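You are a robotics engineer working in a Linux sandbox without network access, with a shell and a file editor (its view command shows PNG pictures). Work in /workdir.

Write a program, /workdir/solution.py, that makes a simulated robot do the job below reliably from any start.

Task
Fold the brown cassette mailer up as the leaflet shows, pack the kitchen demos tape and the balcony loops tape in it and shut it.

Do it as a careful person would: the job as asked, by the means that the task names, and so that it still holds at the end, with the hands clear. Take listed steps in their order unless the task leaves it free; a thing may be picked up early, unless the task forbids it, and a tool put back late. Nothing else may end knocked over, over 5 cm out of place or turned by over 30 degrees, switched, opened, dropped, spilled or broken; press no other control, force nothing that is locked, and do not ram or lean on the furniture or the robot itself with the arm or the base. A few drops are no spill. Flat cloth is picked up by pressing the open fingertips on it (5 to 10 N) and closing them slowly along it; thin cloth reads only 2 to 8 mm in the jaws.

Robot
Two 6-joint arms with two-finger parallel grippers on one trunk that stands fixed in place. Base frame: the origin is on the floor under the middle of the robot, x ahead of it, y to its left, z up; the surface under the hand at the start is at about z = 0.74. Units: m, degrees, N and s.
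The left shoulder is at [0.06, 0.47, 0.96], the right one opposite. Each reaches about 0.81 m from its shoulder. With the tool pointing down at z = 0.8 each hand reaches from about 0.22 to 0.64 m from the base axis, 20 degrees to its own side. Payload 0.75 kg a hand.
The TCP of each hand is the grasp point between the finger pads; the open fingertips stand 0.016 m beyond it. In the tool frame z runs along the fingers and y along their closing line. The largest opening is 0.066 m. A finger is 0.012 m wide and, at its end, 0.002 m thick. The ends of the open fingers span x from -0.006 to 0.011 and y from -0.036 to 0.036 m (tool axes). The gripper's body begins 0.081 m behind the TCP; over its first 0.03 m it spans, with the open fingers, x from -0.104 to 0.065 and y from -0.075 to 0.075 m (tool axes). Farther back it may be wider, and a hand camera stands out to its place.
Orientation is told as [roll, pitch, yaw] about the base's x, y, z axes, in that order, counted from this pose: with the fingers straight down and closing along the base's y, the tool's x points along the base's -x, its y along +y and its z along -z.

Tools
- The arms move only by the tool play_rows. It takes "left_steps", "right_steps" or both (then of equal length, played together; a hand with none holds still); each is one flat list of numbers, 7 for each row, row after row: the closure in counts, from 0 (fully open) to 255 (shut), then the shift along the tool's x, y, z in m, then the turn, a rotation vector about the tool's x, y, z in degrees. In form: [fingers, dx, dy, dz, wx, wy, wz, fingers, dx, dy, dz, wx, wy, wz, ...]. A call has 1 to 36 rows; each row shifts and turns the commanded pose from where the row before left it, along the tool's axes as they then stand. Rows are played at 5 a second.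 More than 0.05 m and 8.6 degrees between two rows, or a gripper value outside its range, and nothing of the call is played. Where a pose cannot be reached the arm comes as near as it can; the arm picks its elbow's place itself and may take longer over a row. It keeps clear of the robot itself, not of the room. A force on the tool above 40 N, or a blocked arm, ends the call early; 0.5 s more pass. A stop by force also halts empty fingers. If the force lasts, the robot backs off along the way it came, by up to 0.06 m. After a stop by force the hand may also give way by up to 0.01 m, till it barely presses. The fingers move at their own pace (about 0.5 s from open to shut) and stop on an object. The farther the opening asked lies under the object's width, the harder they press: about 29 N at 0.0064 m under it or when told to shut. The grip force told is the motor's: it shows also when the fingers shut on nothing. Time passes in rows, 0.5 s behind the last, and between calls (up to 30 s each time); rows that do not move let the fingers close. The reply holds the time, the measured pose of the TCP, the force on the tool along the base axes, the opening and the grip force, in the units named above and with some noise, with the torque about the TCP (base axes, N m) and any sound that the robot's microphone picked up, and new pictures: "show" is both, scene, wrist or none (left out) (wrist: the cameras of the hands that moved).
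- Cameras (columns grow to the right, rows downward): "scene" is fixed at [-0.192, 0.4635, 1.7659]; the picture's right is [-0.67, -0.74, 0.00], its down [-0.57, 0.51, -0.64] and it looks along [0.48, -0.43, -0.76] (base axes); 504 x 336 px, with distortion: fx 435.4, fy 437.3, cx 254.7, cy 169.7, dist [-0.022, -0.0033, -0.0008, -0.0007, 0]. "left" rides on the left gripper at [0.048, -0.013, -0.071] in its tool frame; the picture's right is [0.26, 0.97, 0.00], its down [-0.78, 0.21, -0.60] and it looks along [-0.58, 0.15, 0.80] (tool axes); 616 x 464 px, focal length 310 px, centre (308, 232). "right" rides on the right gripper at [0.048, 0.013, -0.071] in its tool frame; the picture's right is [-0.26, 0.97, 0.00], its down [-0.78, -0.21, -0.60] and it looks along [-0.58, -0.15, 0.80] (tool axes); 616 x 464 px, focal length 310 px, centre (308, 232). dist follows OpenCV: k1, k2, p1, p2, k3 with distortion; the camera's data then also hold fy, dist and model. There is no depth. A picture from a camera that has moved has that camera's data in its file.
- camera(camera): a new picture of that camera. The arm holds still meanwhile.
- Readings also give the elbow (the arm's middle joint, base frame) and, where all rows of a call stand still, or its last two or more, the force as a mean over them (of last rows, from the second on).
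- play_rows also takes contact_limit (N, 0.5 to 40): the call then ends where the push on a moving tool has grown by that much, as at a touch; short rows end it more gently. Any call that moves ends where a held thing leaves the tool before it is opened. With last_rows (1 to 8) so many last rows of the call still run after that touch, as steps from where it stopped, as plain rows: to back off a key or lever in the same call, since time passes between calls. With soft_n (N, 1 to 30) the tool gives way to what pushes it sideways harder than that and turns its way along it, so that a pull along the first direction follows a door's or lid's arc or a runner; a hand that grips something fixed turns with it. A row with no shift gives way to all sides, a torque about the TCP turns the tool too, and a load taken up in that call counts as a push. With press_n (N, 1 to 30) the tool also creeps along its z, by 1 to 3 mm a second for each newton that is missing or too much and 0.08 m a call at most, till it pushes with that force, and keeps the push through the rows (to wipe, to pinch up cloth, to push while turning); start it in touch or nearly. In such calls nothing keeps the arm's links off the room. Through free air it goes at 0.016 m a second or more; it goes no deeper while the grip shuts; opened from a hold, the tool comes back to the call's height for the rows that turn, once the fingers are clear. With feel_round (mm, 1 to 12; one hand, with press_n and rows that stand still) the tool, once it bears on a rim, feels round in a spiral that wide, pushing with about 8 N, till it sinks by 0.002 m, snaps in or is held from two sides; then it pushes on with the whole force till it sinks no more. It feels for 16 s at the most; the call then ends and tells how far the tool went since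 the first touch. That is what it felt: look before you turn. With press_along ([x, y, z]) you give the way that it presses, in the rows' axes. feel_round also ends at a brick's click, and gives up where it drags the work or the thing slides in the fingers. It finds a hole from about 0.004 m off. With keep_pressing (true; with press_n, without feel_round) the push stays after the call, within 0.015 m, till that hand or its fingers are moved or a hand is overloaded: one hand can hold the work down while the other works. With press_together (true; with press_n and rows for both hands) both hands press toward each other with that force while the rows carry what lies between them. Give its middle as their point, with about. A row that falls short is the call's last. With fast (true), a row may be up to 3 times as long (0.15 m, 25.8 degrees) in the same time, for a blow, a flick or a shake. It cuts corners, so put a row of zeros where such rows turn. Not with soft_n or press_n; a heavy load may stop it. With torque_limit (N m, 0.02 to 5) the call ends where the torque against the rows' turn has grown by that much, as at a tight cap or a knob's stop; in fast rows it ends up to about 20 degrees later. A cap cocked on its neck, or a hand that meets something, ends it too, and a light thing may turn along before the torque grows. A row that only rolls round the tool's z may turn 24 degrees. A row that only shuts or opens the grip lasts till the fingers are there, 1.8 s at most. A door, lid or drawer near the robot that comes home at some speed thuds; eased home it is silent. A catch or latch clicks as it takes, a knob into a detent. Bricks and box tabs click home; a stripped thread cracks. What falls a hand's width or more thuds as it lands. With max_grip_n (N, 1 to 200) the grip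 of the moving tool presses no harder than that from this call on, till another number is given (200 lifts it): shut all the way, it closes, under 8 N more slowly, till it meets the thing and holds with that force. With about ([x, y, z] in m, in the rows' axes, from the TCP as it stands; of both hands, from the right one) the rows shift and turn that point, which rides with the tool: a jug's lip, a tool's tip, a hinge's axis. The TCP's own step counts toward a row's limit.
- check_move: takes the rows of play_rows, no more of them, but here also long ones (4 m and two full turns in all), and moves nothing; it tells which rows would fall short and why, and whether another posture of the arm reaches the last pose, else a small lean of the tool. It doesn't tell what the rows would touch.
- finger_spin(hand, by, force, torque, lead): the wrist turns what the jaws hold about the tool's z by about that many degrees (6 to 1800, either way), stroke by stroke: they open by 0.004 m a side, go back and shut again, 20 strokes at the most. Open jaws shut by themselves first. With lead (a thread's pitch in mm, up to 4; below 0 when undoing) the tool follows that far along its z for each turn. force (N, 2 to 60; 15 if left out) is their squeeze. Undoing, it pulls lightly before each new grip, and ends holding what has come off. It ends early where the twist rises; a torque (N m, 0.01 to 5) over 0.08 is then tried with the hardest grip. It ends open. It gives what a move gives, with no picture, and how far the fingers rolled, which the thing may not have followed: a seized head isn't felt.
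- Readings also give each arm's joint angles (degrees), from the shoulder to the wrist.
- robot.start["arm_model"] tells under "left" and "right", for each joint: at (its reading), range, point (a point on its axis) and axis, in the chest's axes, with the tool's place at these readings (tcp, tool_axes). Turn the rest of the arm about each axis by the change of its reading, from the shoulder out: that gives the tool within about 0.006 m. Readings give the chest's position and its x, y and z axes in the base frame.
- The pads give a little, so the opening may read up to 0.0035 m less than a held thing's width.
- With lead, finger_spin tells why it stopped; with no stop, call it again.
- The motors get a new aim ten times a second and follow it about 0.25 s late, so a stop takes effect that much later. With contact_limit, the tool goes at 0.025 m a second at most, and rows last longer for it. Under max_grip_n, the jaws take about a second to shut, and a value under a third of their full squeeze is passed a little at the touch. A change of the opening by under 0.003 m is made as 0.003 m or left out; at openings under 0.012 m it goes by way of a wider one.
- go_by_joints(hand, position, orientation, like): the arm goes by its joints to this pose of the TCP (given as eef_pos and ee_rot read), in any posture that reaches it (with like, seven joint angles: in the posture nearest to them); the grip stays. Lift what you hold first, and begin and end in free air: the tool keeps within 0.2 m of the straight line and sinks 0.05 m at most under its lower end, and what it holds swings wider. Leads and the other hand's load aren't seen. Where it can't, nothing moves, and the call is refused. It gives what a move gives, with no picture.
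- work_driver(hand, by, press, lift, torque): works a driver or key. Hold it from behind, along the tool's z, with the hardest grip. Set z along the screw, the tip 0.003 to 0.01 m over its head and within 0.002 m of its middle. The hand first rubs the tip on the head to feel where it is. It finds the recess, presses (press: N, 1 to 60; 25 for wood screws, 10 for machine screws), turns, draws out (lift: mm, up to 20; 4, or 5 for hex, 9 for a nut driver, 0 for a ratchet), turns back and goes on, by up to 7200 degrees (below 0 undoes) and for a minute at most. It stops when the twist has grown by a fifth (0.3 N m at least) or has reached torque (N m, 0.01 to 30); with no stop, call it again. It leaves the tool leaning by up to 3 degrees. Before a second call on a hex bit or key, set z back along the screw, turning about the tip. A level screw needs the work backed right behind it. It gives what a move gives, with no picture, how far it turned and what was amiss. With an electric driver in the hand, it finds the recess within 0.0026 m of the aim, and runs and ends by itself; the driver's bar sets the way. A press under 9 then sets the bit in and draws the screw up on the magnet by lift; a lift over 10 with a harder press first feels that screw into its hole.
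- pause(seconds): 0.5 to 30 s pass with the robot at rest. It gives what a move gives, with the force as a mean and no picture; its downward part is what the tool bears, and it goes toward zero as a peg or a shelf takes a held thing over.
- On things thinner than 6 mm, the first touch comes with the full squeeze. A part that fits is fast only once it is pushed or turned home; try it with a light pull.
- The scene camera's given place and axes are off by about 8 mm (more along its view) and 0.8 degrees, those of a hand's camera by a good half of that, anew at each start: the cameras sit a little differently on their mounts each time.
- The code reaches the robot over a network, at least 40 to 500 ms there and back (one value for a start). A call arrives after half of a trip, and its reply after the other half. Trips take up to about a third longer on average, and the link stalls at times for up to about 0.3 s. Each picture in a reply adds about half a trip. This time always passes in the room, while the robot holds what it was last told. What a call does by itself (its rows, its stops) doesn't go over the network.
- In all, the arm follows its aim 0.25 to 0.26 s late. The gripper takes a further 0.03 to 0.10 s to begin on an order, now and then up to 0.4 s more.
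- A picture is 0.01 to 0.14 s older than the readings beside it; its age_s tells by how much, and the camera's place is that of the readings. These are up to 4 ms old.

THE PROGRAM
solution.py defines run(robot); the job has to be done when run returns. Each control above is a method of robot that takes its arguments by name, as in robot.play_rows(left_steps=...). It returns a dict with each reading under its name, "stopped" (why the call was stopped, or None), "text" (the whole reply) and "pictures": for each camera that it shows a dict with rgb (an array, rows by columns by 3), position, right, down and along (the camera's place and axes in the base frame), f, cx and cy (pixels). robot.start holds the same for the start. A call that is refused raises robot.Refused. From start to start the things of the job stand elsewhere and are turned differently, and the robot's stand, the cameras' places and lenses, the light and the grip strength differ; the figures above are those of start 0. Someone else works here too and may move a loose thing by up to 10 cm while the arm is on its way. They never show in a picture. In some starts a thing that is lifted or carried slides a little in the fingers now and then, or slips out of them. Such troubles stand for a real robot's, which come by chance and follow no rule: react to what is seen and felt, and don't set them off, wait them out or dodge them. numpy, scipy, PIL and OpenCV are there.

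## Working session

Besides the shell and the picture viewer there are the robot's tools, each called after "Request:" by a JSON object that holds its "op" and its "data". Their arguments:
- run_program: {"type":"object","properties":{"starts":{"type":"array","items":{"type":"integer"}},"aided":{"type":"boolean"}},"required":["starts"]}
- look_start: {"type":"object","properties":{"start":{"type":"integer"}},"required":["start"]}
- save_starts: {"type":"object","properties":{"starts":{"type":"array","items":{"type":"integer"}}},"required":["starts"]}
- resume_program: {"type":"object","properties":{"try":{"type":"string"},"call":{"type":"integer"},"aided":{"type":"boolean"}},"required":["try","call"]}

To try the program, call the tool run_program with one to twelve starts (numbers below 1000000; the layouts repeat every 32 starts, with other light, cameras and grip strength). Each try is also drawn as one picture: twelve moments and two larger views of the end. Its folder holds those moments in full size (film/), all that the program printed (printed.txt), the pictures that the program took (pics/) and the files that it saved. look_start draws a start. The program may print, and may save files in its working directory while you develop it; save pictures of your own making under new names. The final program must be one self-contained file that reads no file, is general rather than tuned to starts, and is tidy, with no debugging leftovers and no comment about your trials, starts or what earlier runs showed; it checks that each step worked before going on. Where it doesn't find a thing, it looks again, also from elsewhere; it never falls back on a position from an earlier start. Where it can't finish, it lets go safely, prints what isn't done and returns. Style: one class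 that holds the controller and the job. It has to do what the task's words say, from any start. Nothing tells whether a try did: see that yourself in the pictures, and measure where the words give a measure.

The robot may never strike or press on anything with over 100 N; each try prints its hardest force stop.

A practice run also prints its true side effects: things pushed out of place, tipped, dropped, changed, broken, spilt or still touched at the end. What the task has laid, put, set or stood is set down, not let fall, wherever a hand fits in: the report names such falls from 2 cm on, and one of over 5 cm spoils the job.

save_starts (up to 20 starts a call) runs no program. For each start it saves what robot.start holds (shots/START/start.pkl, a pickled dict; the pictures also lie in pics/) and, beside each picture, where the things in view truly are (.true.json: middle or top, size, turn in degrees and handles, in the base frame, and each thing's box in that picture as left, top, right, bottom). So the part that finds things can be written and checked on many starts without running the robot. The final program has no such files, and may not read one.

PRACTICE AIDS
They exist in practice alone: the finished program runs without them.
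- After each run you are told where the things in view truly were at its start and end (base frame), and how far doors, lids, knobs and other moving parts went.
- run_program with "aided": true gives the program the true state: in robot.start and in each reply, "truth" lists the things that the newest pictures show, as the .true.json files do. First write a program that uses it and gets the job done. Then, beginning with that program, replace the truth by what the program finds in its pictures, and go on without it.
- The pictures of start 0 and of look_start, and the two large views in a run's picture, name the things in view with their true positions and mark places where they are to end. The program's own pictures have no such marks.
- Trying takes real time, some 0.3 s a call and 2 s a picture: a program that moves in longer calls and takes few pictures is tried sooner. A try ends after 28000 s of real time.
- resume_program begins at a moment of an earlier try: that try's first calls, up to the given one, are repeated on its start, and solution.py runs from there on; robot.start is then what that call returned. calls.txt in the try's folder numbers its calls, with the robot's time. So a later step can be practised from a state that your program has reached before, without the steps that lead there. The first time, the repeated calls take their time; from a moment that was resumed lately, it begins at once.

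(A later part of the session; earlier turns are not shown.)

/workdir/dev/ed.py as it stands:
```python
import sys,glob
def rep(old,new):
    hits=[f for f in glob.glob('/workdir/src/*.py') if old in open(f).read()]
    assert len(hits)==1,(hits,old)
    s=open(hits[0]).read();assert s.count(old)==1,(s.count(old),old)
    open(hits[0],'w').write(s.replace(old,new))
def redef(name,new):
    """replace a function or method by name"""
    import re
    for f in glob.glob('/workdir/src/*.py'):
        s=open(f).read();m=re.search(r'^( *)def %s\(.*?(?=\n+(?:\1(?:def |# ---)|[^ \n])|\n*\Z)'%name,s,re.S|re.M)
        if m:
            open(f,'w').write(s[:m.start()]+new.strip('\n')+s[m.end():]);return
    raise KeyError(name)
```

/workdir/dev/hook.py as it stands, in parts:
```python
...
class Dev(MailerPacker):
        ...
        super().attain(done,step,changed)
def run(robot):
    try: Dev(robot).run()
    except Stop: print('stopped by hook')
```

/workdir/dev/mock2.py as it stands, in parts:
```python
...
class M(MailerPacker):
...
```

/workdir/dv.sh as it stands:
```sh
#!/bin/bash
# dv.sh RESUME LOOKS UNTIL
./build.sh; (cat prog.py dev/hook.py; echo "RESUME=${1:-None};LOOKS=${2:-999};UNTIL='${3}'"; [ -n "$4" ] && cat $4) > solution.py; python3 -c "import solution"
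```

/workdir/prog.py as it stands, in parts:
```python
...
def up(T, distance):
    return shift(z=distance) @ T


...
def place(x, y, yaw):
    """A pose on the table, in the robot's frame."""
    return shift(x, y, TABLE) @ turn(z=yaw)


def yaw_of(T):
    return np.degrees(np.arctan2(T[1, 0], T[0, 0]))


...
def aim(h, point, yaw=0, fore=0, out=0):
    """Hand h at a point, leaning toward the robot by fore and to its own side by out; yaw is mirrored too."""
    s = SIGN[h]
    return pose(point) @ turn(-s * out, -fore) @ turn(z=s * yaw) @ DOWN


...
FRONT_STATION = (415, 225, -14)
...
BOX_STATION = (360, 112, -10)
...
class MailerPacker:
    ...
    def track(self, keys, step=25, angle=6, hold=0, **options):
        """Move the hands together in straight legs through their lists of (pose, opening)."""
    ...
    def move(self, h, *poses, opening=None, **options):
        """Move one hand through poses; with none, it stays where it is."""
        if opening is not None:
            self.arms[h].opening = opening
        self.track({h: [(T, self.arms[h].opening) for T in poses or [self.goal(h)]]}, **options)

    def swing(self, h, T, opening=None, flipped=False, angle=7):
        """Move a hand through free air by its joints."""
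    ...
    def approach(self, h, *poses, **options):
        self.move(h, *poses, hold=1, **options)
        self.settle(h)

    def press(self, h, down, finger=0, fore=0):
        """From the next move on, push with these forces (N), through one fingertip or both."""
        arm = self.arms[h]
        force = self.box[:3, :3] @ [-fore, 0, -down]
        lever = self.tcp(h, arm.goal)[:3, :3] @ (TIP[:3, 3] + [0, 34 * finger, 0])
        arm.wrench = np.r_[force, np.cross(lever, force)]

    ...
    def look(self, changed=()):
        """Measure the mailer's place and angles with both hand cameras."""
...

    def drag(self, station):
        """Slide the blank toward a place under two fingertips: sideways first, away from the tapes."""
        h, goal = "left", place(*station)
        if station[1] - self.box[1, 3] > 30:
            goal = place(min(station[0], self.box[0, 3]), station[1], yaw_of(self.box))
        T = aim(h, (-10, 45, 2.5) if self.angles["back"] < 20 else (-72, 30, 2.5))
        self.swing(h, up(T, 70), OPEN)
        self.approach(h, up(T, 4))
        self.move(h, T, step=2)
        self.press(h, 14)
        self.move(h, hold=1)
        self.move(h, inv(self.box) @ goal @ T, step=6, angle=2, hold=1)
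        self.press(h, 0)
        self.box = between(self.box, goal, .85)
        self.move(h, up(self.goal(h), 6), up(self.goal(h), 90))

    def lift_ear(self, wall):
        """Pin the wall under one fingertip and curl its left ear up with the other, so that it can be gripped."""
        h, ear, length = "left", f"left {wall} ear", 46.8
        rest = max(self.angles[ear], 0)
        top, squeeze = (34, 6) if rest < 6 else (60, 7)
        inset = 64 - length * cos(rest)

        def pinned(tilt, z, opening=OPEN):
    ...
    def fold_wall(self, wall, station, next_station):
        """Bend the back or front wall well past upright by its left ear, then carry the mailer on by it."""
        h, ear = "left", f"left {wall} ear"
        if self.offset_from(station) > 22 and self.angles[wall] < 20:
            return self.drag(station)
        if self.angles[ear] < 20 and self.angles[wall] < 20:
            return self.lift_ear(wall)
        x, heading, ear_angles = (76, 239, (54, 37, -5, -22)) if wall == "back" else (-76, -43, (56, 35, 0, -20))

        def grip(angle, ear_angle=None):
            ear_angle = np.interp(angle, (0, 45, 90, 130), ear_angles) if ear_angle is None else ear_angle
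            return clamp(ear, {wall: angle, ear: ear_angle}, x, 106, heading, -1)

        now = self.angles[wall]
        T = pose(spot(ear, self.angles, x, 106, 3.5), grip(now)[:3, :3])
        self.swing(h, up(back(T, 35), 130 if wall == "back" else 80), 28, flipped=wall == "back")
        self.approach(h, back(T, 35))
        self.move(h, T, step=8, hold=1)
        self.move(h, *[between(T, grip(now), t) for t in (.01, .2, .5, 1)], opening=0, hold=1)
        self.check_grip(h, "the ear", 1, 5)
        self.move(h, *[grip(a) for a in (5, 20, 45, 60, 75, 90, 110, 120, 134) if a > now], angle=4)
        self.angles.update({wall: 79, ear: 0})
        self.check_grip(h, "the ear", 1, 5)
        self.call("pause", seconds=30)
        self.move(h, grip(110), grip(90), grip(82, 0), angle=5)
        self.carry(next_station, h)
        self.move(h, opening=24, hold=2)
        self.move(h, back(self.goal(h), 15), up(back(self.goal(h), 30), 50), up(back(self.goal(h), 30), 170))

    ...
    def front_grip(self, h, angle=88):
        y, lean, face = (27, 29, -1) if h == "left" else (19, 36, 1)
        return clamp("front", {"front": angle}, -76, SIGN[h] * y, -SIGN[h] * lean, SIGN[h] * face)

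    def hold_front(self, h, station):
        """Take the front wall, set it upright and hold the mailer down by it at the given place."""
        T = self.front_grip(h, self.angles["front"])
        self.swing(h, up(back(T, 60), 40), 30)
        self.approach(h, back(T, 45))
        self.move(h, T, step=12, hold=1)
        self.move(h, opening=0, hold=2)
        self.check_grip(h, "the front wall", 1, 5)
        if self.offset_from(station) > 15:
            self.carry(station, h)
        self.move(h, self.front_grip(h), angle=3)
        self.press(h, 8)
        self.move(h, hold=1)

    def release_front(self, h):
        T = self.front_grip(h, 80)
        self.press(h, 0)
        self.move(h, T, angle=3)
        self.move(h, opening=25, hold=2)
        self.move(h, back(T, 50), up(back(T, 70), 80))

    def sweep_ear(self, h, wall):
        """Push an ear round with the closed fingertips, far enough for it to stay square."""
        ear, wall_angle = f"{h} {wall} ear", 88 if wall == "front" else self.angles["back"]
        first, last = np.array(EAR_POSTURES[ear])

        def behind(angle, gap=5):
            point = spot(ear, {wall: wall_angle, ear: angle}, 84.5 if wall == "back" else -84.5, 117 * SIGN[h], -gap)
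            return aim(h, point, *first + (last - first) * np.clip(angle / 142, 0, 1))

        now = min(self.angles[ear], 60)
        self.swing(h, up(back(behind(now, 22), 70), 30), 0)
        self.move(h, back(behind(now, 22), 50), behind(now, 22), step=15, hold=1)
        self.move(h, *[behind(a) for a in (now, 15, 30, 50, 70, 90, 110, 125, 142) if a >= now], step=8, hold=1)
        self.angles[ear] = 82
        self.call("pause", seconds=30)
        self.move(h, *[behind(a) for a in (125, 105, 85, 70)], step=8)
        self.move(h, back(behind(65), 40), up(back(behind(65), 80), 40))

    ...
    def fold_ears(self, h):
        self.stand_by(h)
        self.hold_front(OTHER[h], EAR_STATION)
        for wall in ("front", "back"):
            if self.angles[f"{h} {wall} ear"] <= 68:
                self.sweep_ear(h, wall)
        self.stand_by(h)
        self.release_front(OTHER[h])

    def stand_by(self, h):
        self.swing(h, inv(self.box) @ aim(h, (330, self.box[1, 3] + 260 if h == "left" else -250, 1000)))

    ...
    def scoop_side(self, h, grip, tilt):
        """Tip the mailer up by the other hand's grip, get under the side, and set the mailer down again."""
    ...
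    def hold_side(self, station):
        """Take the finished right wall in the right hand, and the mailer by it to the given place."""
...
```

```bash
cd /workdir; python3 - <<'E'
import sys,re;sys.path.insert(0,'dev')
from ed import *
redef('drag','''
    def drag(self, station):
        """Slide the mailer toward a place under the fingertips of both hands: sideways first, away from the tapes."""
        goal = place(*station)
        if station[1] - self.box[1, 3] > 40:
            goal = place(min(station[0] + 30, self.box[0, 3]), self.box[1, 3] + 40, yaw_of(self.box))
        if self.angles["back"] < 20:
            on = {"left": aim("left", (30, 70, 4), 0, 0, 18), "right": aim("right", (30, -100, 4), 0, 0, 18)}
        else:
            on = {"left": aim("left", (-25, 50, 4), 90, 0, 10), "right": aim("right", (-25, -160, 4), 60, 0, 10)}
        for h, T in on.items():
            self.swing(h, up(T, 90), 0)
            self.approach(h, up(T, 5))
        self.track({h: [(T, 0)] for h, T in on.items()}, step=2)
        for h in on:
            self.press(h, 10)
        ways = [inv(self.box) @ way for way in (self.box, goal, place(*station))]
        self.track({h: [(way @ T, 0) for way in ways] for h, T in on.items()}, step=7, angle=2, hold=1)
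        self.box = place(*station)
        for h in on:
            self.press(h, 0)
        self.track({h: [(up(T, 6), 0), (up(T, 90), 0)] for h, T in on.items()})
''')
rep('''        self.stand_by(h)
        self.scoop_side(h, self.hold_side(BOX_STATION), 15)
''','''        self.stand_by(h)
        grip = self.hold_side(BOX_STATION)
        self.press("right", 8)
        self.move("right", hold=1)
        for wall in ("front", "back"):
            self.sweep_ear(h, wall)
        self.scoop_side(h, grip, 15)
''')
rep("np.clip(angle / 142, 0, 1)","np.clip(angle / 146, 0, 1)")
rep("110, 125, 142) if a >= now","110, 125, 146) if a >= now")
rep('''88 if wall == "front" else self.angles["back"]
''','''self.angles[wall]
''')
rep('''        self.move(h, self.front_grip(h), angle=3)
''','''        self.move(h, self.front_grip(h), angle=3)
        self.angles["front"] = 88
''')
rep('''        self.move(h, T, angle=3)
        self.move(h, opening=25, hold=2)
''','''        self.move(h, T, angle=3)
        self.angles["front"] = 80
        self.move(h, opening=25, hold=2)
''')
s=open('dev/hook.py').read()
s=s.replace("""def run(robot):
    try: Dev(robot).run()
    except Stop: print('stopped by hook')""","""def run(robot):
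    import contextlib
    with open('log.txt','w',buffering=1) as f,contextlib.redirect_stdout(f):
        try: Dev(robot).run()
        except Stop: print('stopped by hook')
    L=open('log.txt').read().splitlines();print(sum('Setback' in l for l in L),'setbacks;',L[-1][:100])""")
open('dev/hook.py','w').write(s)
E
./dv.sh None 40; python3 dev/mock2.py 16 1 6 | grep -v close_side; for s in 23 20 11 29 7 9 21 26; do echo == $s; python3 dev/mock2.py $s 0 1; done 2>&1 | grep -v "^time\|STAGE"
```

```text
STAGE 1 back wall up 0
 drag:811 fold_wall:855 22 rows: r joint1 -3@20
 drag:815 fold_wall:855 5 rows: r joint1 -2@0
STAGE 2 front wall up 124
STAGE 3 left ears in 232
 hold_front:891 fold_ears:932 5 rows: r plate -0@2
 sweep_ear:921 fold_ears:935 20 rows: l d405-left wing -4@17
 sweep_ear:924 fold_ears:935 8 rows: l d405-left wing -4@0
STAGE 4 right ears in 348
STAGE 5 right side wall rolled 471
STAGE 6 left side wall rolled 638
 sweep_ear:921 fold_left_side:1102 13 rows: l d405-left wing -11@11
 sweep_ear:924 fold_left_side:1102 8 rows: l d405-left wing -8@0
 sweep_ear:921 fold_left_side:1102 13 rows: l d405-left wing -5@11
 sweep_ear:924 fold_left_side:1102 8 rows: l d405-left wing -1@0
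 roll_over:1017 fold_left_side:1104 25 rows: l rail-other -0@23, r rail-other -0@23, l cam-left wing -2@23
 release_side:1092 fold_left_side:1105 2 rows: l rail-other -0@0, r rail-other -0@0
 release_side:1093 fold_left_side:1105 5 rows: l rail-other -1@0, r rail-other -1@0
time 807.0
== 23
views [10, 10]
 drag:806 fold_wall:855 5 rows: r rail-kit -3@3
 drag:807 fold_wall:855 3 rows: r rail-kit -4@2
 drag:811 fold_wall:855 29 rows: r joint1 -3@27, r rail-kit -4@0
 drag:815 fold_wall:855 5 rows: r joint1 -2@0
== 20
views [10, 10]
 drag:811 fold_wall:855 38 rows: r joint1 -3@36
 drag:815 fold_wall:855 5 rows: r joint1 -2@0
== 11
views [10, 8]
  SETBACK the right hand does not reach ['fold_wall:855', 'drag:112', 'drag:805', 'swing:600', 'solve:530', 'inverse:141']
== 29
views [10, 9]
 drag:811 fold_wall:855 20 rows: r joint1 -3@17
 drag:815 fold_wall:855 5 rows: r joint1 -2@0
== 7
views [10, 9]
 drag:811 fold_wall:855 30 rows: r joint1 -3@28
 drag:815 fold_wall:855 5 rows: r joint1 -2@0
== 9
views [10, 9]
 drag:806 fold_wall:855 5 rows: r joint1 -0@3
 drag:807 fold_wall:855 3 rows: r joint1 -1@2
 drag:811 fold_wall:855 22 rows: r joint1 -3@20
 drag:815 fold_wall:855 5 rows: r joint1 -2@0
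== 21
views [10, 8]
  SETBACK the right hand does not reach ['fold_wall:855', 'drag:112', 'drag:805', 'swing:600', 'solve:530', 'inverse:141']
== 26
views [10, 10]
 drag:811 fold_wall:855 26 rows: r joint1 -3@24
 drag:815 fold_wall:855 5 rows: r joint1 -2@0
```

```bash
cd /workdir; python3 - <<'E'
import sys,re;sys.path.insert(0,'dev')
from ed import *
redef('drag','''
    def drag(self, station):
        """Slide the mailer under the fingertips: away from the tapes with one hand, or into its place with both."""
        start, (x, y, yaw) = self.box, station
        on = {"left": aim("left", (-25, 70, 3.5), -90, 0, 15)}
        if np.hypot(x - start[0, 3], y - start[1, 3]) > 25:
            yaw = yaw_of(start)
        else:
            on["right"] = aim("right", (np.clip(-1.3 * yaw_of(start), -40, 35), -178, 3.5), -90, 0, 15)
        for h, T in on.items():
            self.swing(h, up(T, 90), 0)
            self.approach(h, up(T, 5))
        self.track({h: [(T, 0)] for h, T in on.items()}, step=2)
        for h in on:
            self.press(h, 11)
        self.track({h: [(T, 0)] for h, T in on.items()}, hold=1)
        course = [place(start[0, 3], (start[1, 3] + y) / 2, yaw)] * (len(on) == 1) + [place(x, y, yaw)]
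        self.track({h: [(inv(start) @ box @ T, 0) for box in course] for h, T in on.items()}, step=7, angle=2, hold=1)
        self.box = course[-1]
        for h in on:
            self.press(h, 0)
        self.track({h: [(up(T, 6), 0), (up(T, 90), 0)] for h, T in on.items()})
''')
E
./dv.sh None 40; for s in 16 23 20 11 29 7 9 21 26 5; do echo == $s; python3 dev/mock2.py $s 1 1; done 2>&1 | grep -v "^time\|STAGE"; cat > dev/u6.py <<'E'
from mock2 import *
for d in((0,0,12),(0,0,-14),(15,-15,12),(-60,50,0),(50,-70,0)):
    m=M(2);m.angles['back']=77;m.box=place(*np.add(FRONT_STATION,d));m.look();print(d)
    try: m.drag(FRONT_STATION)
    except Setback as e: print(e)
E
python3 dev/u6.py
```

```text
== 16
 drag:805 fold_wall:855 5 rows: r plate -3@3
 drag:806 fold_wall:855 3 rows: r plate -3@1
 drag:809 fold_wall:855 2 rows: r plate -3@0
 drag:811 fold_wall:855 14 rows: r cam-kit -1@12
== 23
 drag:805 fold_wall:855 5 rows: r plate -13@3
 drag:806 fold_wall:855 3 rows: r plate -13@2
 drag:809 fold_wall:855 2 rows: r plate -13@0
 drag:811 fold_wall:855 16 rows: r plate -8@0
== 20
== 11
 drag:811 fold_wall:855 12 rows: l plate -16@10
 drag:815 fold_wall:855 5 rows: l plate -15@0
 drag:805 fold_wall:855 5 rows: l plate -16@3
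 drag:806 fold_wall:855 3 rows: l plate -16@2
 drag:809 fold_wall:855 2 rows: l plate -16@0
 drag:811 fold_wall:855 19 rows: l plate -14@0
== 29
 drag:805 fold_wall:855 5 rows: r plate -16@3
 drag:806 fold_wall:855 3 rows: r plate -21@2
 drag:809 fold_wall:855 2 rows: r plate -21@0
 drag:811 fold_wall:855 18 rows: r plate -16@0
== 7
 drag:811 fold_wall:855 30 rows: l plate -8@28
 drag:815 fold_wall:855 5 rows: l plate -7@0
 drag:805 fold_wall:855 5 rows: l plate -7@3
 drag:806 fold_wall:855 3 rows: l plate -8@2
 drag:809 fold_wall:855 2 rows: l plate -8@0
 drag:811 fold_wall:855 13 rows: l plate -6@0
== 9
== 21
 drag:805 fold_wall:855 5 rows: l plate -4@3
 drag:805 fold_wall:855 5 rows: r cam-kit -4@3
 drag:806 fold_wall:855 3 rows: l plate -4@1, r cam-kit -5@2
 drag:809 fold_wall:855 2 rows: l plate -4@0, r cam-kit -5@0
 drag:811 fold_wall:855 11 rows: l plate -1@0, r cam-kit -4@0
== 26
 drag:805 fold_wall:855 5 rows: r plate -13@3
 drag:806 fold_wall:855 3 rows: r plate -13@2
 drag:809 fold_wall:855 2 rows: r plate -13@0
 drag:811 fold_wall:855 16 rows: r plate -8@0
== 5
 drag:805 fold_wall:855 5 rows: l plate -28@3
 drag:806 fold_wall:855 3 rows: l plate -28@1
 drag:809 fold_wall:855 2 rows: l plate -28@0
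 drag:811 fold_wall:855 18 rows: l plate -28@0
 drag:815 fold_wall:855 5 rows: l plate -12@0
 drag:805 fold_wall:855 5 rows: l plate -12@3
 drag:806 fold_wall:855 3 rows: l plate -12@1
 drag:809 fold_wall:855 2 rows: l plate -12@0
 drag:811 fold_wall:855 16 rows: l plate -10@0
 swing:603 go_to_lookout:672 look:709 JUMP 16 rows: l rail-other -27@15, l cam-other -13@13, l motor-other -29@14, l d405-other -35@11, l wrist-other -7@15, l finger-other -27@11, r rail-other -26@11, r cam-other -16@15, r motor-other -26@15, r d405-other -36@15, r wrist-other -32@15, r finger-other -27@11
 swing:614 go_to_lookout:672 look:709 1 rows: l rail-other -27@0, l cam-other -7@0, l motor-other -26@0, l d405-other -29@0, l wrist-other -7@0, l finger-other -26@0, r rail-other -26@0, r cam-other -16@0, r motor-other -26@0, r d405-other -36@0, r wrist-other -32@0, r finger-other -25@0
 swing:603 go_to_lookout:672 look:709 JUMP 16 rows: l rail-other -27@0, l cam-other -22@3, l motor-other -31@2, l d405-other -29@0, l wrist-other -7@0, l finger-other -27@1, r rail-other -27@2, r cam-other -16@0, r motor-other -32@1, r d405-other -37@4, r wrist-other -32@0, r finger-other -25@0
(0, 0, 12)
 drag:811 8 rows: l rail-left wing -6@6, l rail-lid -2@6
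 swing:603 go_to_lookout:672 look:709 JUMP 16 rows: l rail-other -27@15, l cam-other -13@13, l motor-other -29@14, l d405-other -35@11, l wrist-other -7@15, l finger-other -27@11, r rail-other -26@11, r cam-other -16@15, r motor-other -26@15, r d405-other -36@15, r wrist-other -32@15, r finger-other -27@11
 swing:614 go_to_lookout:672 look:709 1 rows: l rail-other -27@0, l cam-other -7@0, l motor-other -26@0, l d405-other -29@0, l wrist-other -7@0, l finger-other -26@0, r rail-other -26@0, r cam-other -16@0, r motor-other -26@0, r d405-other -36@0, r wrist-other -32@0, r finger-other -25@0
 swing:603 go_to_lookout:672 look:709 JUMP 16 rows: l rail-other -27@0, l cam-other -22@3, l motor-other -31@2, l d405-other -29@0, l wrist-other -7@0, l finger-other -27@1, r rail-other -27@2, r cam-other -16@0, r motor-other -32@1, r d405-other -37@4, r wrist-other -32@0, r finger-other -25@0
(0, 0, -14)
 drag:811 9 rows: r d405-right wing -12@7
 swing:603 go_to_lookout:672 look:709 JUMP 16 rows: l rail-other -27@15, l cam-other -13@13, l motor-other -29@14, l d405-other -35@11, l wrist-other -7@15, l finger-other -27@11, r rail-other -26@11, r cam-other -16@15, r motor-other -26@15, r d405-other -36@15, r wrist-other -32@15, r finger-other -27@11
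 swing:614 go_to_lookout:672 look:709 1 rows: l rail-other -27@0, l cam-other -7@0, l motor-other -26@0, l d405-other -29@0, l wrist-other -7@0, l finger-other -26@0, r rail-other -26@0, r cam-other -16@0, r motor-other -26@0, r d405-other -36@0, r wrist-other -32@0, r finger-other -25@0
 swing:603 go_to_lookout:672 look:709 JUMP 16 rows: l rail-other -27@0, l cam-other -24@2, l motor-other -32@2, l d405-other -29@0, l wrist-other -7@0, l finger-other -26@1, r rail-other -27@2, r cam-other -16@0, r motor-other -32@1, r d405-other -36@0, r wrist-other -32@0, r finger-other -25@0
(15, -15, 12)
 swing:603 go_to_lookout:672 look:709 JUMP 16 rows: l rail-other -27@15, l cam-other -13@13, l motor-other -29@14, l d405-other -35@11, l wrist-other -7@15, l finger-other -27@11, r rail-other -26@11, r cam-other -16@15, r motor-other -26@15, r d405-other -36@15, r wrist-other -32@15, r finger-other -27@11
 swing:614 go_to_lookout:672 look:709 1 rows: l rail-other -27@0, l cam-other -7@0, l motor-other -26@0, l d405-other -29@0, l wrist-other -7@0, l finger-other -26@0, r rail-other -26@0, r cam-other -16@0, r motor-other -26@0, r d405-other -36@0, r wrist-other -32@0, r finger-other -25@0
 swing:603 go_to_lookout:672 look:709 JUMP 16 rows: l rail-other -27@0, l cam-other -23@2, l motor-other -32@2, l d405-other -29@0, l wrist-other -7@0, l finger-other -27@3, r rail-other -26@0, r cam-other -16@0, r motor-other -31@1, r d405-other -36@0, r wrist-other -32@0, r finger-other -25@0
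(-60, 50, 0)
 drag:811 15 rows: l rail-lid -18@11, l rail-left wing -14@7
 swing:603 go_to_lookout:672 look:709 JUMP 16 rows: l rail-other -27@15, l cam-other -13@13, l motor-other -29@14, l d405-other -35@11, l wrist-other -7@15, l finger-other -27@11, r rail-other -26@11, r cam-other -16@15, r motor-other -26@15, r d405-other -36@15, r wrist-other -32@15, r finger-other -27@11
 swing:614 go_to_lookout:672 look:709 1 rows: l rail-other -27@0, l cam-other -7@0, l motor-other -26@0, l d405-other -29@0, l wrist-other -7@0, l finger-other -26@0, r rail-other -26@0, r cam-other -16@0, r motor-other -26@0, r d405-other -36@0, r wrist-other -32@0, r finger-other -25@0
 swing:603 go_to_lookout:672 look:709 JUMP 16 rows: l rail-other -27@0, l cam-other -22@3, l motor-other -31@2, l d405-other -29@0, l wrist-other -7@0, l finger-other -27@2, r rail-other -27@2, r cam-other -16@0, r motor-other -31@1, r d405-other -36@5, r wrist-other -32@0, r finger-other -25@0
(50, -70, 0)
```

```bash
cd /workdir && ls && wc -l src/*.py prog.py && cat build.sh dv.sh && cat src/a_plan.py
```

```text
build.sh
dev
dv.sh
geo.py
m.png
mk.sh
mont.py
pics
prog.py
runs
shots
solution.py
src
start0
   459 src/a_geo.py
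    19 src/a_plan.py
   309 src/b_ctl.py
   557 src/c_job.py
  1344 prog.py
  2688 total
#!/bin/bash
cat src/a_geo.py src/a_plan.py src/b_ctl.py src/c_job.py > prog.py
#!/bin/bash
# dv.sh RESUME LOOKS UNTIL
./build.sh; (cat prog.py dev/hook.py; echo "RESUME=${1:-None};LOOKS=${2:-999};UNTIL='${3}'"; [ -n "$4" ] && cat $4) > solution.py; python3 -c "import solution"
# ---------------------------------------------------------------- the plan

TRIES = 10
# Places of the mailer (x, y, yaw in the robot's frame) at which the hands reach the work of each stage.
BACK_STATION = (312, 215, 0)
FRONT_STATION = (415, 225, -14)
EAR_STATION = (345, 195, -6)
RIGHT_STATION = (338, 125, -5)
BOX_STATION = (360, 112, -10)
# Postures of a hand as (yaw, fore, out): for the calibration views, and at the start and end of a sweep.
SURVEY = [(15, 0, 0), (0, 20, 25), (-25, -15, 30), (-45, 10, -10), (-70, 20, 15), (-90, -15, 10), (-110, 5, 35),
          (-135, -10, -5), (-160, 15, 20), (-180, -15, 15), (-150, 0, 40), (-100, 15, 30), (-60, 0, 35), (-10, 5, 40)]
EAR_POSTURES = {"left front ear": ((30, -10, 35), (0, 8, 41)), "left back ear": ((-70, 0, 48), (-5, 22, 43)),
                "right front ear": ((-52, 6, 22), (-100, -2, 44)), "right back ear": ((-55, 30, 24), (-16, 25, 33))}
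WING_POSTURES = {"left": ((60, -28, 50), (56, 15, 62)), "right": ((-89, -29, 43), (-57, 6, 60))}
# While rolling a side: the finger's x, and the courses of the hand's out, fore and yaw.
SIDE_POSTURES = {"left": (-12, (30, 15, 10), (-10, -3), (50, 0)), "right": (-6, (48, 25, 13), (-3, 7), (52, 0))}
```

```bash
cd /workdir && cat src/b_ctl.py
```

```text
class MailerPacker:
    """The controller of both arms, and the job."""

    def __init__(self, robot):
        self.robot = robot
        self.reply = robot.start
        self.box = np.eye(4)
        self.angles = dict.fromkeys(PANELS, 0.)
        self.packed = []
        self.views = []
        self.arms = {}
        for h in SIGN:
            picture = robot.start["pictures"][h]
            u, _, v = np.linalg.svd(np.c_[picture["right"], picture["down"], picture["along"]])
            self.arms[h] = SimpleNamespace(
                base=np.eye(4), zero=np.zeros(6), tool=np.eye(4),
                mount=inv(self.reading(h)) @ pose(1000 * np.array(picture["position"]), u @ v),
                goal=self.joints(h), command=self.reading(h), drifted=True, opening=OPEN,
                way=np.zeros(6), bias=np.zeros(6), wrench=np.zeros(6))

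    # ------------------------------------------------------------ moving

    def call(self, tool, **arguments):
        try:
            self.reply = getattr(self.robot, tool)(**arguments)
        except self.robot.Refused as refusal:
            raise Setback(f"the robot refused a move: {refusal}") from refusal

    def reading(self, h):
        axes = Rotation.from_euler("xyz", self.reply[f"{h}_ee_rot"], degrees=True).as_matrix()
        return pose(1000 * np.array(self.reply[f"{h}_eef_pos"]), axes) @ DOWN

    def joints(self, h):
        return inverse(h, self.reading(h), np.radians(np.delete(self.reply[f"{h}_joint angles"], 2)))

    def width(self, h):
        return 1000 * self.reply[f"{h}_width"]

    def tcp(self, h, q):
        """Where the TCP truly is at these joint readings, in the robot's frame."""
        arm = self.arms[h]
        return arm.base @ forward(h, q + arm.zero) @ arm.tool

    def tip(self, h, q):
        return inv(self.box) @ self.tcp(h, q) @ TIP

    def goal(self, h):
        return self.tip(h, self.arms[h].goal)

    def solve(self, h, T, near=None, flipped=False):
        arm = self.arms[h]
        return inverse(h, inv(arm.base) @ self.box @ T @ inv(arm.tool @ TIP), near, flipped) - arm.zero

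    def command(self, h, q):
        """Make q the arm's goal and return the TCP pose that has to be commanded for it."""
        arm = self.arms[h]
        arm.way = np.clip(arm.way + (q - arm.goal) / np.radians(.08), -1, 1)
        arm.goal = q
        arm.command = forward(h, q + lead(h, q, arm.way, arm.wrench) + arm.bias)
        return arm.command

    def play(self, paths, **options):
        """Play equally long lists of (pose, opening), one for each moving hand."""
        solved = {}
        for h, path in paths.items():
            q, solved[h] = self.arms[h].goal, []
            for T, _ in path:
                q = self.solve(h, T, q)
                if not in_range(q):
                    raise Setback(f"the {h} arm would pass a joint's limit")
                solved[h].append(q)
        rows, source = {h: [] for h in paths}, []
        for i in range(len(path)):
            legs = {h: (self.arms[h].command, self.command(h, solved[h][i])) for h in paths}
            count = max(steps_between(A, B, 45, 8.3) for A, B in legs.values())
            source += [i] * count
            for h, (A, B) in legs.items():
                self.arms[h].opening = opening = paths[h][i][1]
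                for k in range(count):
                    step = twist(inv(between(A, B, k / count)) @ between(A, B, (k + 1) / count))
                    rows[h].append([np.clip(255 * (1 - opening / OPEN), 0, 255), *step[:3] / 1000, *step[3:]])
        for first in range(0, len(source), 36):
            self.call("play_rows", **{f"{h}_steps": np.ravel(rows[h][first:first + 36]).tolist() for h in paths},
                      **options)
            stop = self.reply["stopped"] or next((key for key in self.reply if "out of reach" in key), None)
            if stop:
                held = {h: [(self.goal(h), arm.opening)] * len(path) for h, arm in self.arms.items()}
                self.take_stock()
                if "left the tool" not in stop:
                    raise Setback(stop)
                row = min(first + int(re.search(r"in row (\d+)", stop).group(1)), len(source) - 1)
                return self.play({h: rest[source[row]:] for h, rest in {**held, **paths}.items()}, **options)

    def take_stock(self):
        """A stop has reset the commands of both arms to where they then were."""
        for h, arm in self.arms.items():
            arm.goal, arm.drifted = self.joints(h), True
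            arm.command = forward(h, arm.goal + lead(h, arm.goal, np.zeros(6), np.zeros(6)) / 2)

    def track(self, keys, step=25, angle=6, hold=0, **options):
        """Move the hands together in straight legs through their lists of (pose, opening)."""
        paths = {h: [(self.goal(h), self.arms[h].opening)] for h in keys}
        for leg in zip(*keys.values()):
            count = max(steps_between(paths[h][-1][0], T, step, angle) for h, (T, _) in zip(keys, leg))
            for h, (T, opening) in zip(keys, leg):
                start, was = paths[h][-1]
                paths[h] += [(between(start, T, k / count), was + (opening - was) * k / count)
                             for k in range(1, count + 1)]
        self.play({h: path[1:] + path[-1:] * hold for h, path in paths.items()}, **options)

    def move(self, h, *poses, opening=None, **options):
        """Move one hand through poses; with none, it stays where it is."""
        if opening is not None:
            self.arms[h].opening = opening
        self.track({h: [(T, self.arms[h].opening) for T in poses or [self.goal(h)]]}, **options)

    def swing(self, h, T, opening=None, flipped=False, angle=7):
        """Move a hand through free air by its joints."""
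        arm = self.arms[h]
        arm.bias = np.zeros(6)
        arm.opening = arm.opening if opening is None else opening
        q = self.solve(h, T, flipped=flipped)
        if flipped or arm.goal[4] < 0 or arm.drifted:
            command = self.command(h, q)
            self.call("go_by_joints", hand=h, position=(command[:3, 3] / 1000).tolist(),
                      orientation=Rotation.from_matrix((command @ DOWN)[:3, :3]).as_euler("xyz", degrees=True).tolist(),
                      like=np.insert(np.degrees(q), 2, 0).tolist())
            arm.drifted = False
            if self.reply["stopped"]:
                self.take_stock()
                raise Setback(self.reply["stopped"])
        count = int(np.degrees(abs(q - arm.goal)).max() / 12) + 1
        while True:
            poses = [self.tip(h, between_joints) for between_joints in np.linspace(arm.goal, q, count + 1)]
            if all(steps_between(A, B, 35, angle) == 1 for A, B in zip(poses, poses[1:])):
                return self.play({h: [(T, arm.opening) for T in poses[1:]]})
            count += 1

    def settle(self, h):
        """Correct the command until the hand stands within a millimetre of its goal."""
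        arm = self.arms[h]
        for _ in range(4):
            q = self.joints(h)
            if norm((self.goal(h) - self.tip(h, q))[:3, 3]) < 1:
                return
            error = arm.goal - q
            arm.bias += np.where(np.sign(error) * arm.way > .9, .8, .4) * error
            arm.way = np.where(abs(error) > np.radians(.1), np.sign(error), arm.way)
            self.move(h, hold=1)

    def approach(self, h, *poses, **options):
        self.move(h, *poses, hold=1, **options)
        self.settle(h)

    def press(self, h, down, finger=0, fore=0):
        """From the next move on, push with these forces (N), through one fingertip or both."""
        arm = self.arms[h]
        force = self.box[:3, :3] @ [-fore, 0, -down]
        lever = self.tcp(h, arm.goal)[:3, :3] @ (TIP[:3, 3] + [0, 34 * finger, 0])
        arm.wrench = np.r_[force, np.cross(lever, force)]

    def check_grip(self, h, what, least, most):
        if not least <= self.width(h) <= most:
            raise Setback(f"the {h} hand does not hold {what}: it is {self.width(h):.1f} mm open")

    def let_go(self):
        """Open both hands where they are and draw them out along their fingers."""
        for h in SIGN:
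            self.press(h, 0)
            if self.goal(h)[2, 3] < 220:
                self.move(h, opening=min(max(self.width(h) + 14, 22), OPEN), hold=2, max_grip_n=200)
                for T in (back(self.goal(h), 45), shift(0, 20 * SIGN[h], 40) @ back(self.goal(h), 70)):
                    try:
                        self.move(h, T, step=15)
                    except Setback:
                        continue

    # ------------------------------------------------------------ seeing

    def view(self, h, picture=None):
        if picture is None:
            self.move(h, hold=1, show="wrist")
            picture = self.reply["pictures"][h]
        view = SimpleNamespace(hand=h, joints=self.joints(h), opening=self.width(h), focal=picture["f"],
                               centre=np.array([picture["cx"], picture["cy"]]))
        view.camera = self.tcp(h, view.joints) @ self.arms[h].mount
        read_colours(view, picture["rgb"])
        return view

    def go_to_lookout(self, h):
        """Bring a hand to its own side of the mailer, high up, with its camera on it."""
        x, y = self.box[:2, 3]
        point = (np.clip(x - 10, 290, 400), y + 135) if h == "left" else (np.clip(x - 10, 290, 330), min(y - 135, 0))
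        self.swing(h, inv(self.box) @ aim(h, (*point, TABLE + 255), -90, 0, 20), OPEN)

    def search_box(self, views, angles):
        """The mailer's rough place anywhere on the table."""
        bodies = solids(np.eye(4), angles)

        def score(x):
            return overlap(views, "card", [body @ place(*x).T for body in bodies])

        grid = [(x, y, yaw) for x in range(230, 500, 35) for y in range(-110, 340, 35) for yaw in range(-48, 49, 16)]
        found = [climb(score, x, (16, 16, 8)) for x in sorted(grid, key=score)[-4:]]
        return place(*max(found, key=lambda item: item[1])[0])

    def fit_box(self, views, box, changed):
        """Fit the mailer's place and angles, from a place near by and for any angle of the changed creases."""
        angles = dict(self.angles)
        for _ in range(2):
            bodies = solids(np.eye(4), angles)
            x, _ = climb(lambda x: overlap(views, "card", [body @ place(*x).T for body in bodies]),
                         (*box[:2, 3], yaw_of(box)), (8, 8, 4), 3)
            box = place(*x)
            for name in changed:
                angles[name] = max(range(0, 121, 4), key=lambda a: overlap(
                    views, "card", solids(box, {**angles, name: a})) - .3 * abs(a - self.angles[name]))
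        slack = {name: 12 if name in changed else 3 for name in PANELS if name in changed or angles[name]}
        return fit_outline(views, box, angles, (20, 20, 10), (1.2, 1.2, 1.2, .25, .25, .25), slack, (9, 5, 3))

    def locate(self, views, changed):
        self.views = views
        fit = self.fit_box(views, self.box, changed)
        if fit.quality < .7:
            fit = max(fit, self.fit_box(views, self.search_box(views, self.angles), changed), key=lambda f: f.quality)
        return fit

    def look(self, changed=()):
        """Measure the mailer's place and angles with both hand cameras."""
        for h in sorted(SIGN, key=lambda h: self.goal(h)[2, 3]):
            self.go_to_lookout(h)
        fit = self.locate([self.view(h) for h in SIGN], changed)
        if fit.quality < .5 or norm((fit.box - self.box)[:3, 3]) > 40:
            self.box = fit.box
            for h in SIGN:
                self.go_to_lookout(h)
                self.move(h, shift(-15, 25 * SIGN[h], 15) @ self.goal(h), hold=1)
            fit = self.locate([self.view(h) for h in SIGN], changed)
        if fit.quality < .4:
            raise Setback("the mailer is not to be seen")
        self.box, self.angles = fit.box, fit.angles

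    def survey(self, h):
        """Pictures of the flat blank from many postures of one arm."""
        self.swing(OTHER[h], inv(self.box) @ aim(OTHER[h], (300, -400 * SIGN[h], 1010)))
        views, heights = [], (130, 170, 120, 190, 150)
        for i, (yaw, fore, out) in enumerate(SURVEY):
            T = aim(h, (0, 0, 0), yaw, fore, out)
            gaze, height = T[:3, :3] @ [-.33, .15 * SIGN[h], 1], heights[i % len(heights)]
            target = (self.box @ [25, 35 * SIGN[h], 0, 1])[:3]
            camera = target + gaze / gaze[2] * (height + 85)
            T[:3, 3] = camera - T[:3, :3] @ (self.arms[h].mount - TIP)[:3, 3]
            T[0, 3] = np.clip(T[0, 3], 280, 460)
            try:
                q = self.solve(h, inv(self.box) @ T)
            except Setback:
                continue
            if in_range(q, 8) and q[4] > .35 and q[2] > .55 and len(views) < 10:
                self.swing(h, inv(self.box) @ T, (OPEN, 50, OPEN, 35, OPEN, 20)[len(views) % 6])
                views.append(self.view(h))
        return views

    def calibrate(self):
        """Find each arm's joint errors and its camera's mount, with the flat blank as the target."""
        self.box = self.search_box([self.view(h, self.robot.start["pictures"][h]) for h in SIGN], self.angles)
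        for _ in range(3):
            for h in SIGN:
                self.go_to_lookout(h)
            self.box = self.search_box([self.view(h) for h in SIGN], self.angles)
            views = self.survey("left") + self.survey("right")
            if self.adjust(views):
                return
        raise Setback("the cameras could not be calibrated on the blank")

    def adjust(self, views):
        """Fit both arms and the blank's place to the views; tell whether they agree."""
        for h, arm in self.arms.items():
            arm.mount = fit_mount([view for view in views if view.hand == h], arm.mount)
        bodies, good = solids(np.eye(4), self.angles), []
        for view in views:
            view.camera = self.tcp(view.hand, view.joints) @ self.arms[view.hand].mount
            x, _ = climb(lambda x: overlap([view], "card", [body @ place(*x).T for body in bodies]),
                         (*self.box[:2, 3], yaw_of(self.box)), (16, 16, 6))
            fit = fit_outline([view], place(*x), self.angles, [1e-3] * 3, (30, 30, 30, 6, 6, 6), {}, (16, 8, 4, 3))
            if fit.quality > .6 and fit.hits > 80:
                view.seen = inv(fit.box) @ fit.cameras[0]
                spread = 2.25 * inv(fit.information[3:, 3:]) + np.diag([.3] * 3 + [.06] * 3) ** 2
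                view.weight = np.linalg.cholesky(inv(spread)).T
                good.append(view)
        slack, rough = np.r_[np.tile([3] * 6 + [3] * 3 + [.17] * 3 + [2, 2, 1], 2), 50, 50, 20], self.box

        def apply(x):
            x = x * slack
            for arm, part in zip(self.arms.values(), (x[:15], x[15:30])):
                arm.zero, arm.tool, arm.base = np.radians(part[:6]), from_twist(part[6:12]), shift(*part[12:])
            self.box = rough @ shift(*x[30:32]) @ turn(z=x[32])

        def residuals(x):
            apply(x)
            return np.concatenate([view.weight @ twist(inv(self.box @ view.seen) @ self.tcp(view.hand, view.joints)
                                                       @ self.arms[view.hand].mount) for view in good] + [x])

        if min(sum(view.hand == h for view in good) for h in SIGN) < 5:
            return False
        result = least_squares(residuals, np.zeros(33), loss="soft_l1", f_scale=2)
        self.misfit = np.sqrt(np.mean(result.fun[:-33] ** 2))
        apply(result.x * (self.misfit < 2.5))
        return self.misfit < 2.5
```

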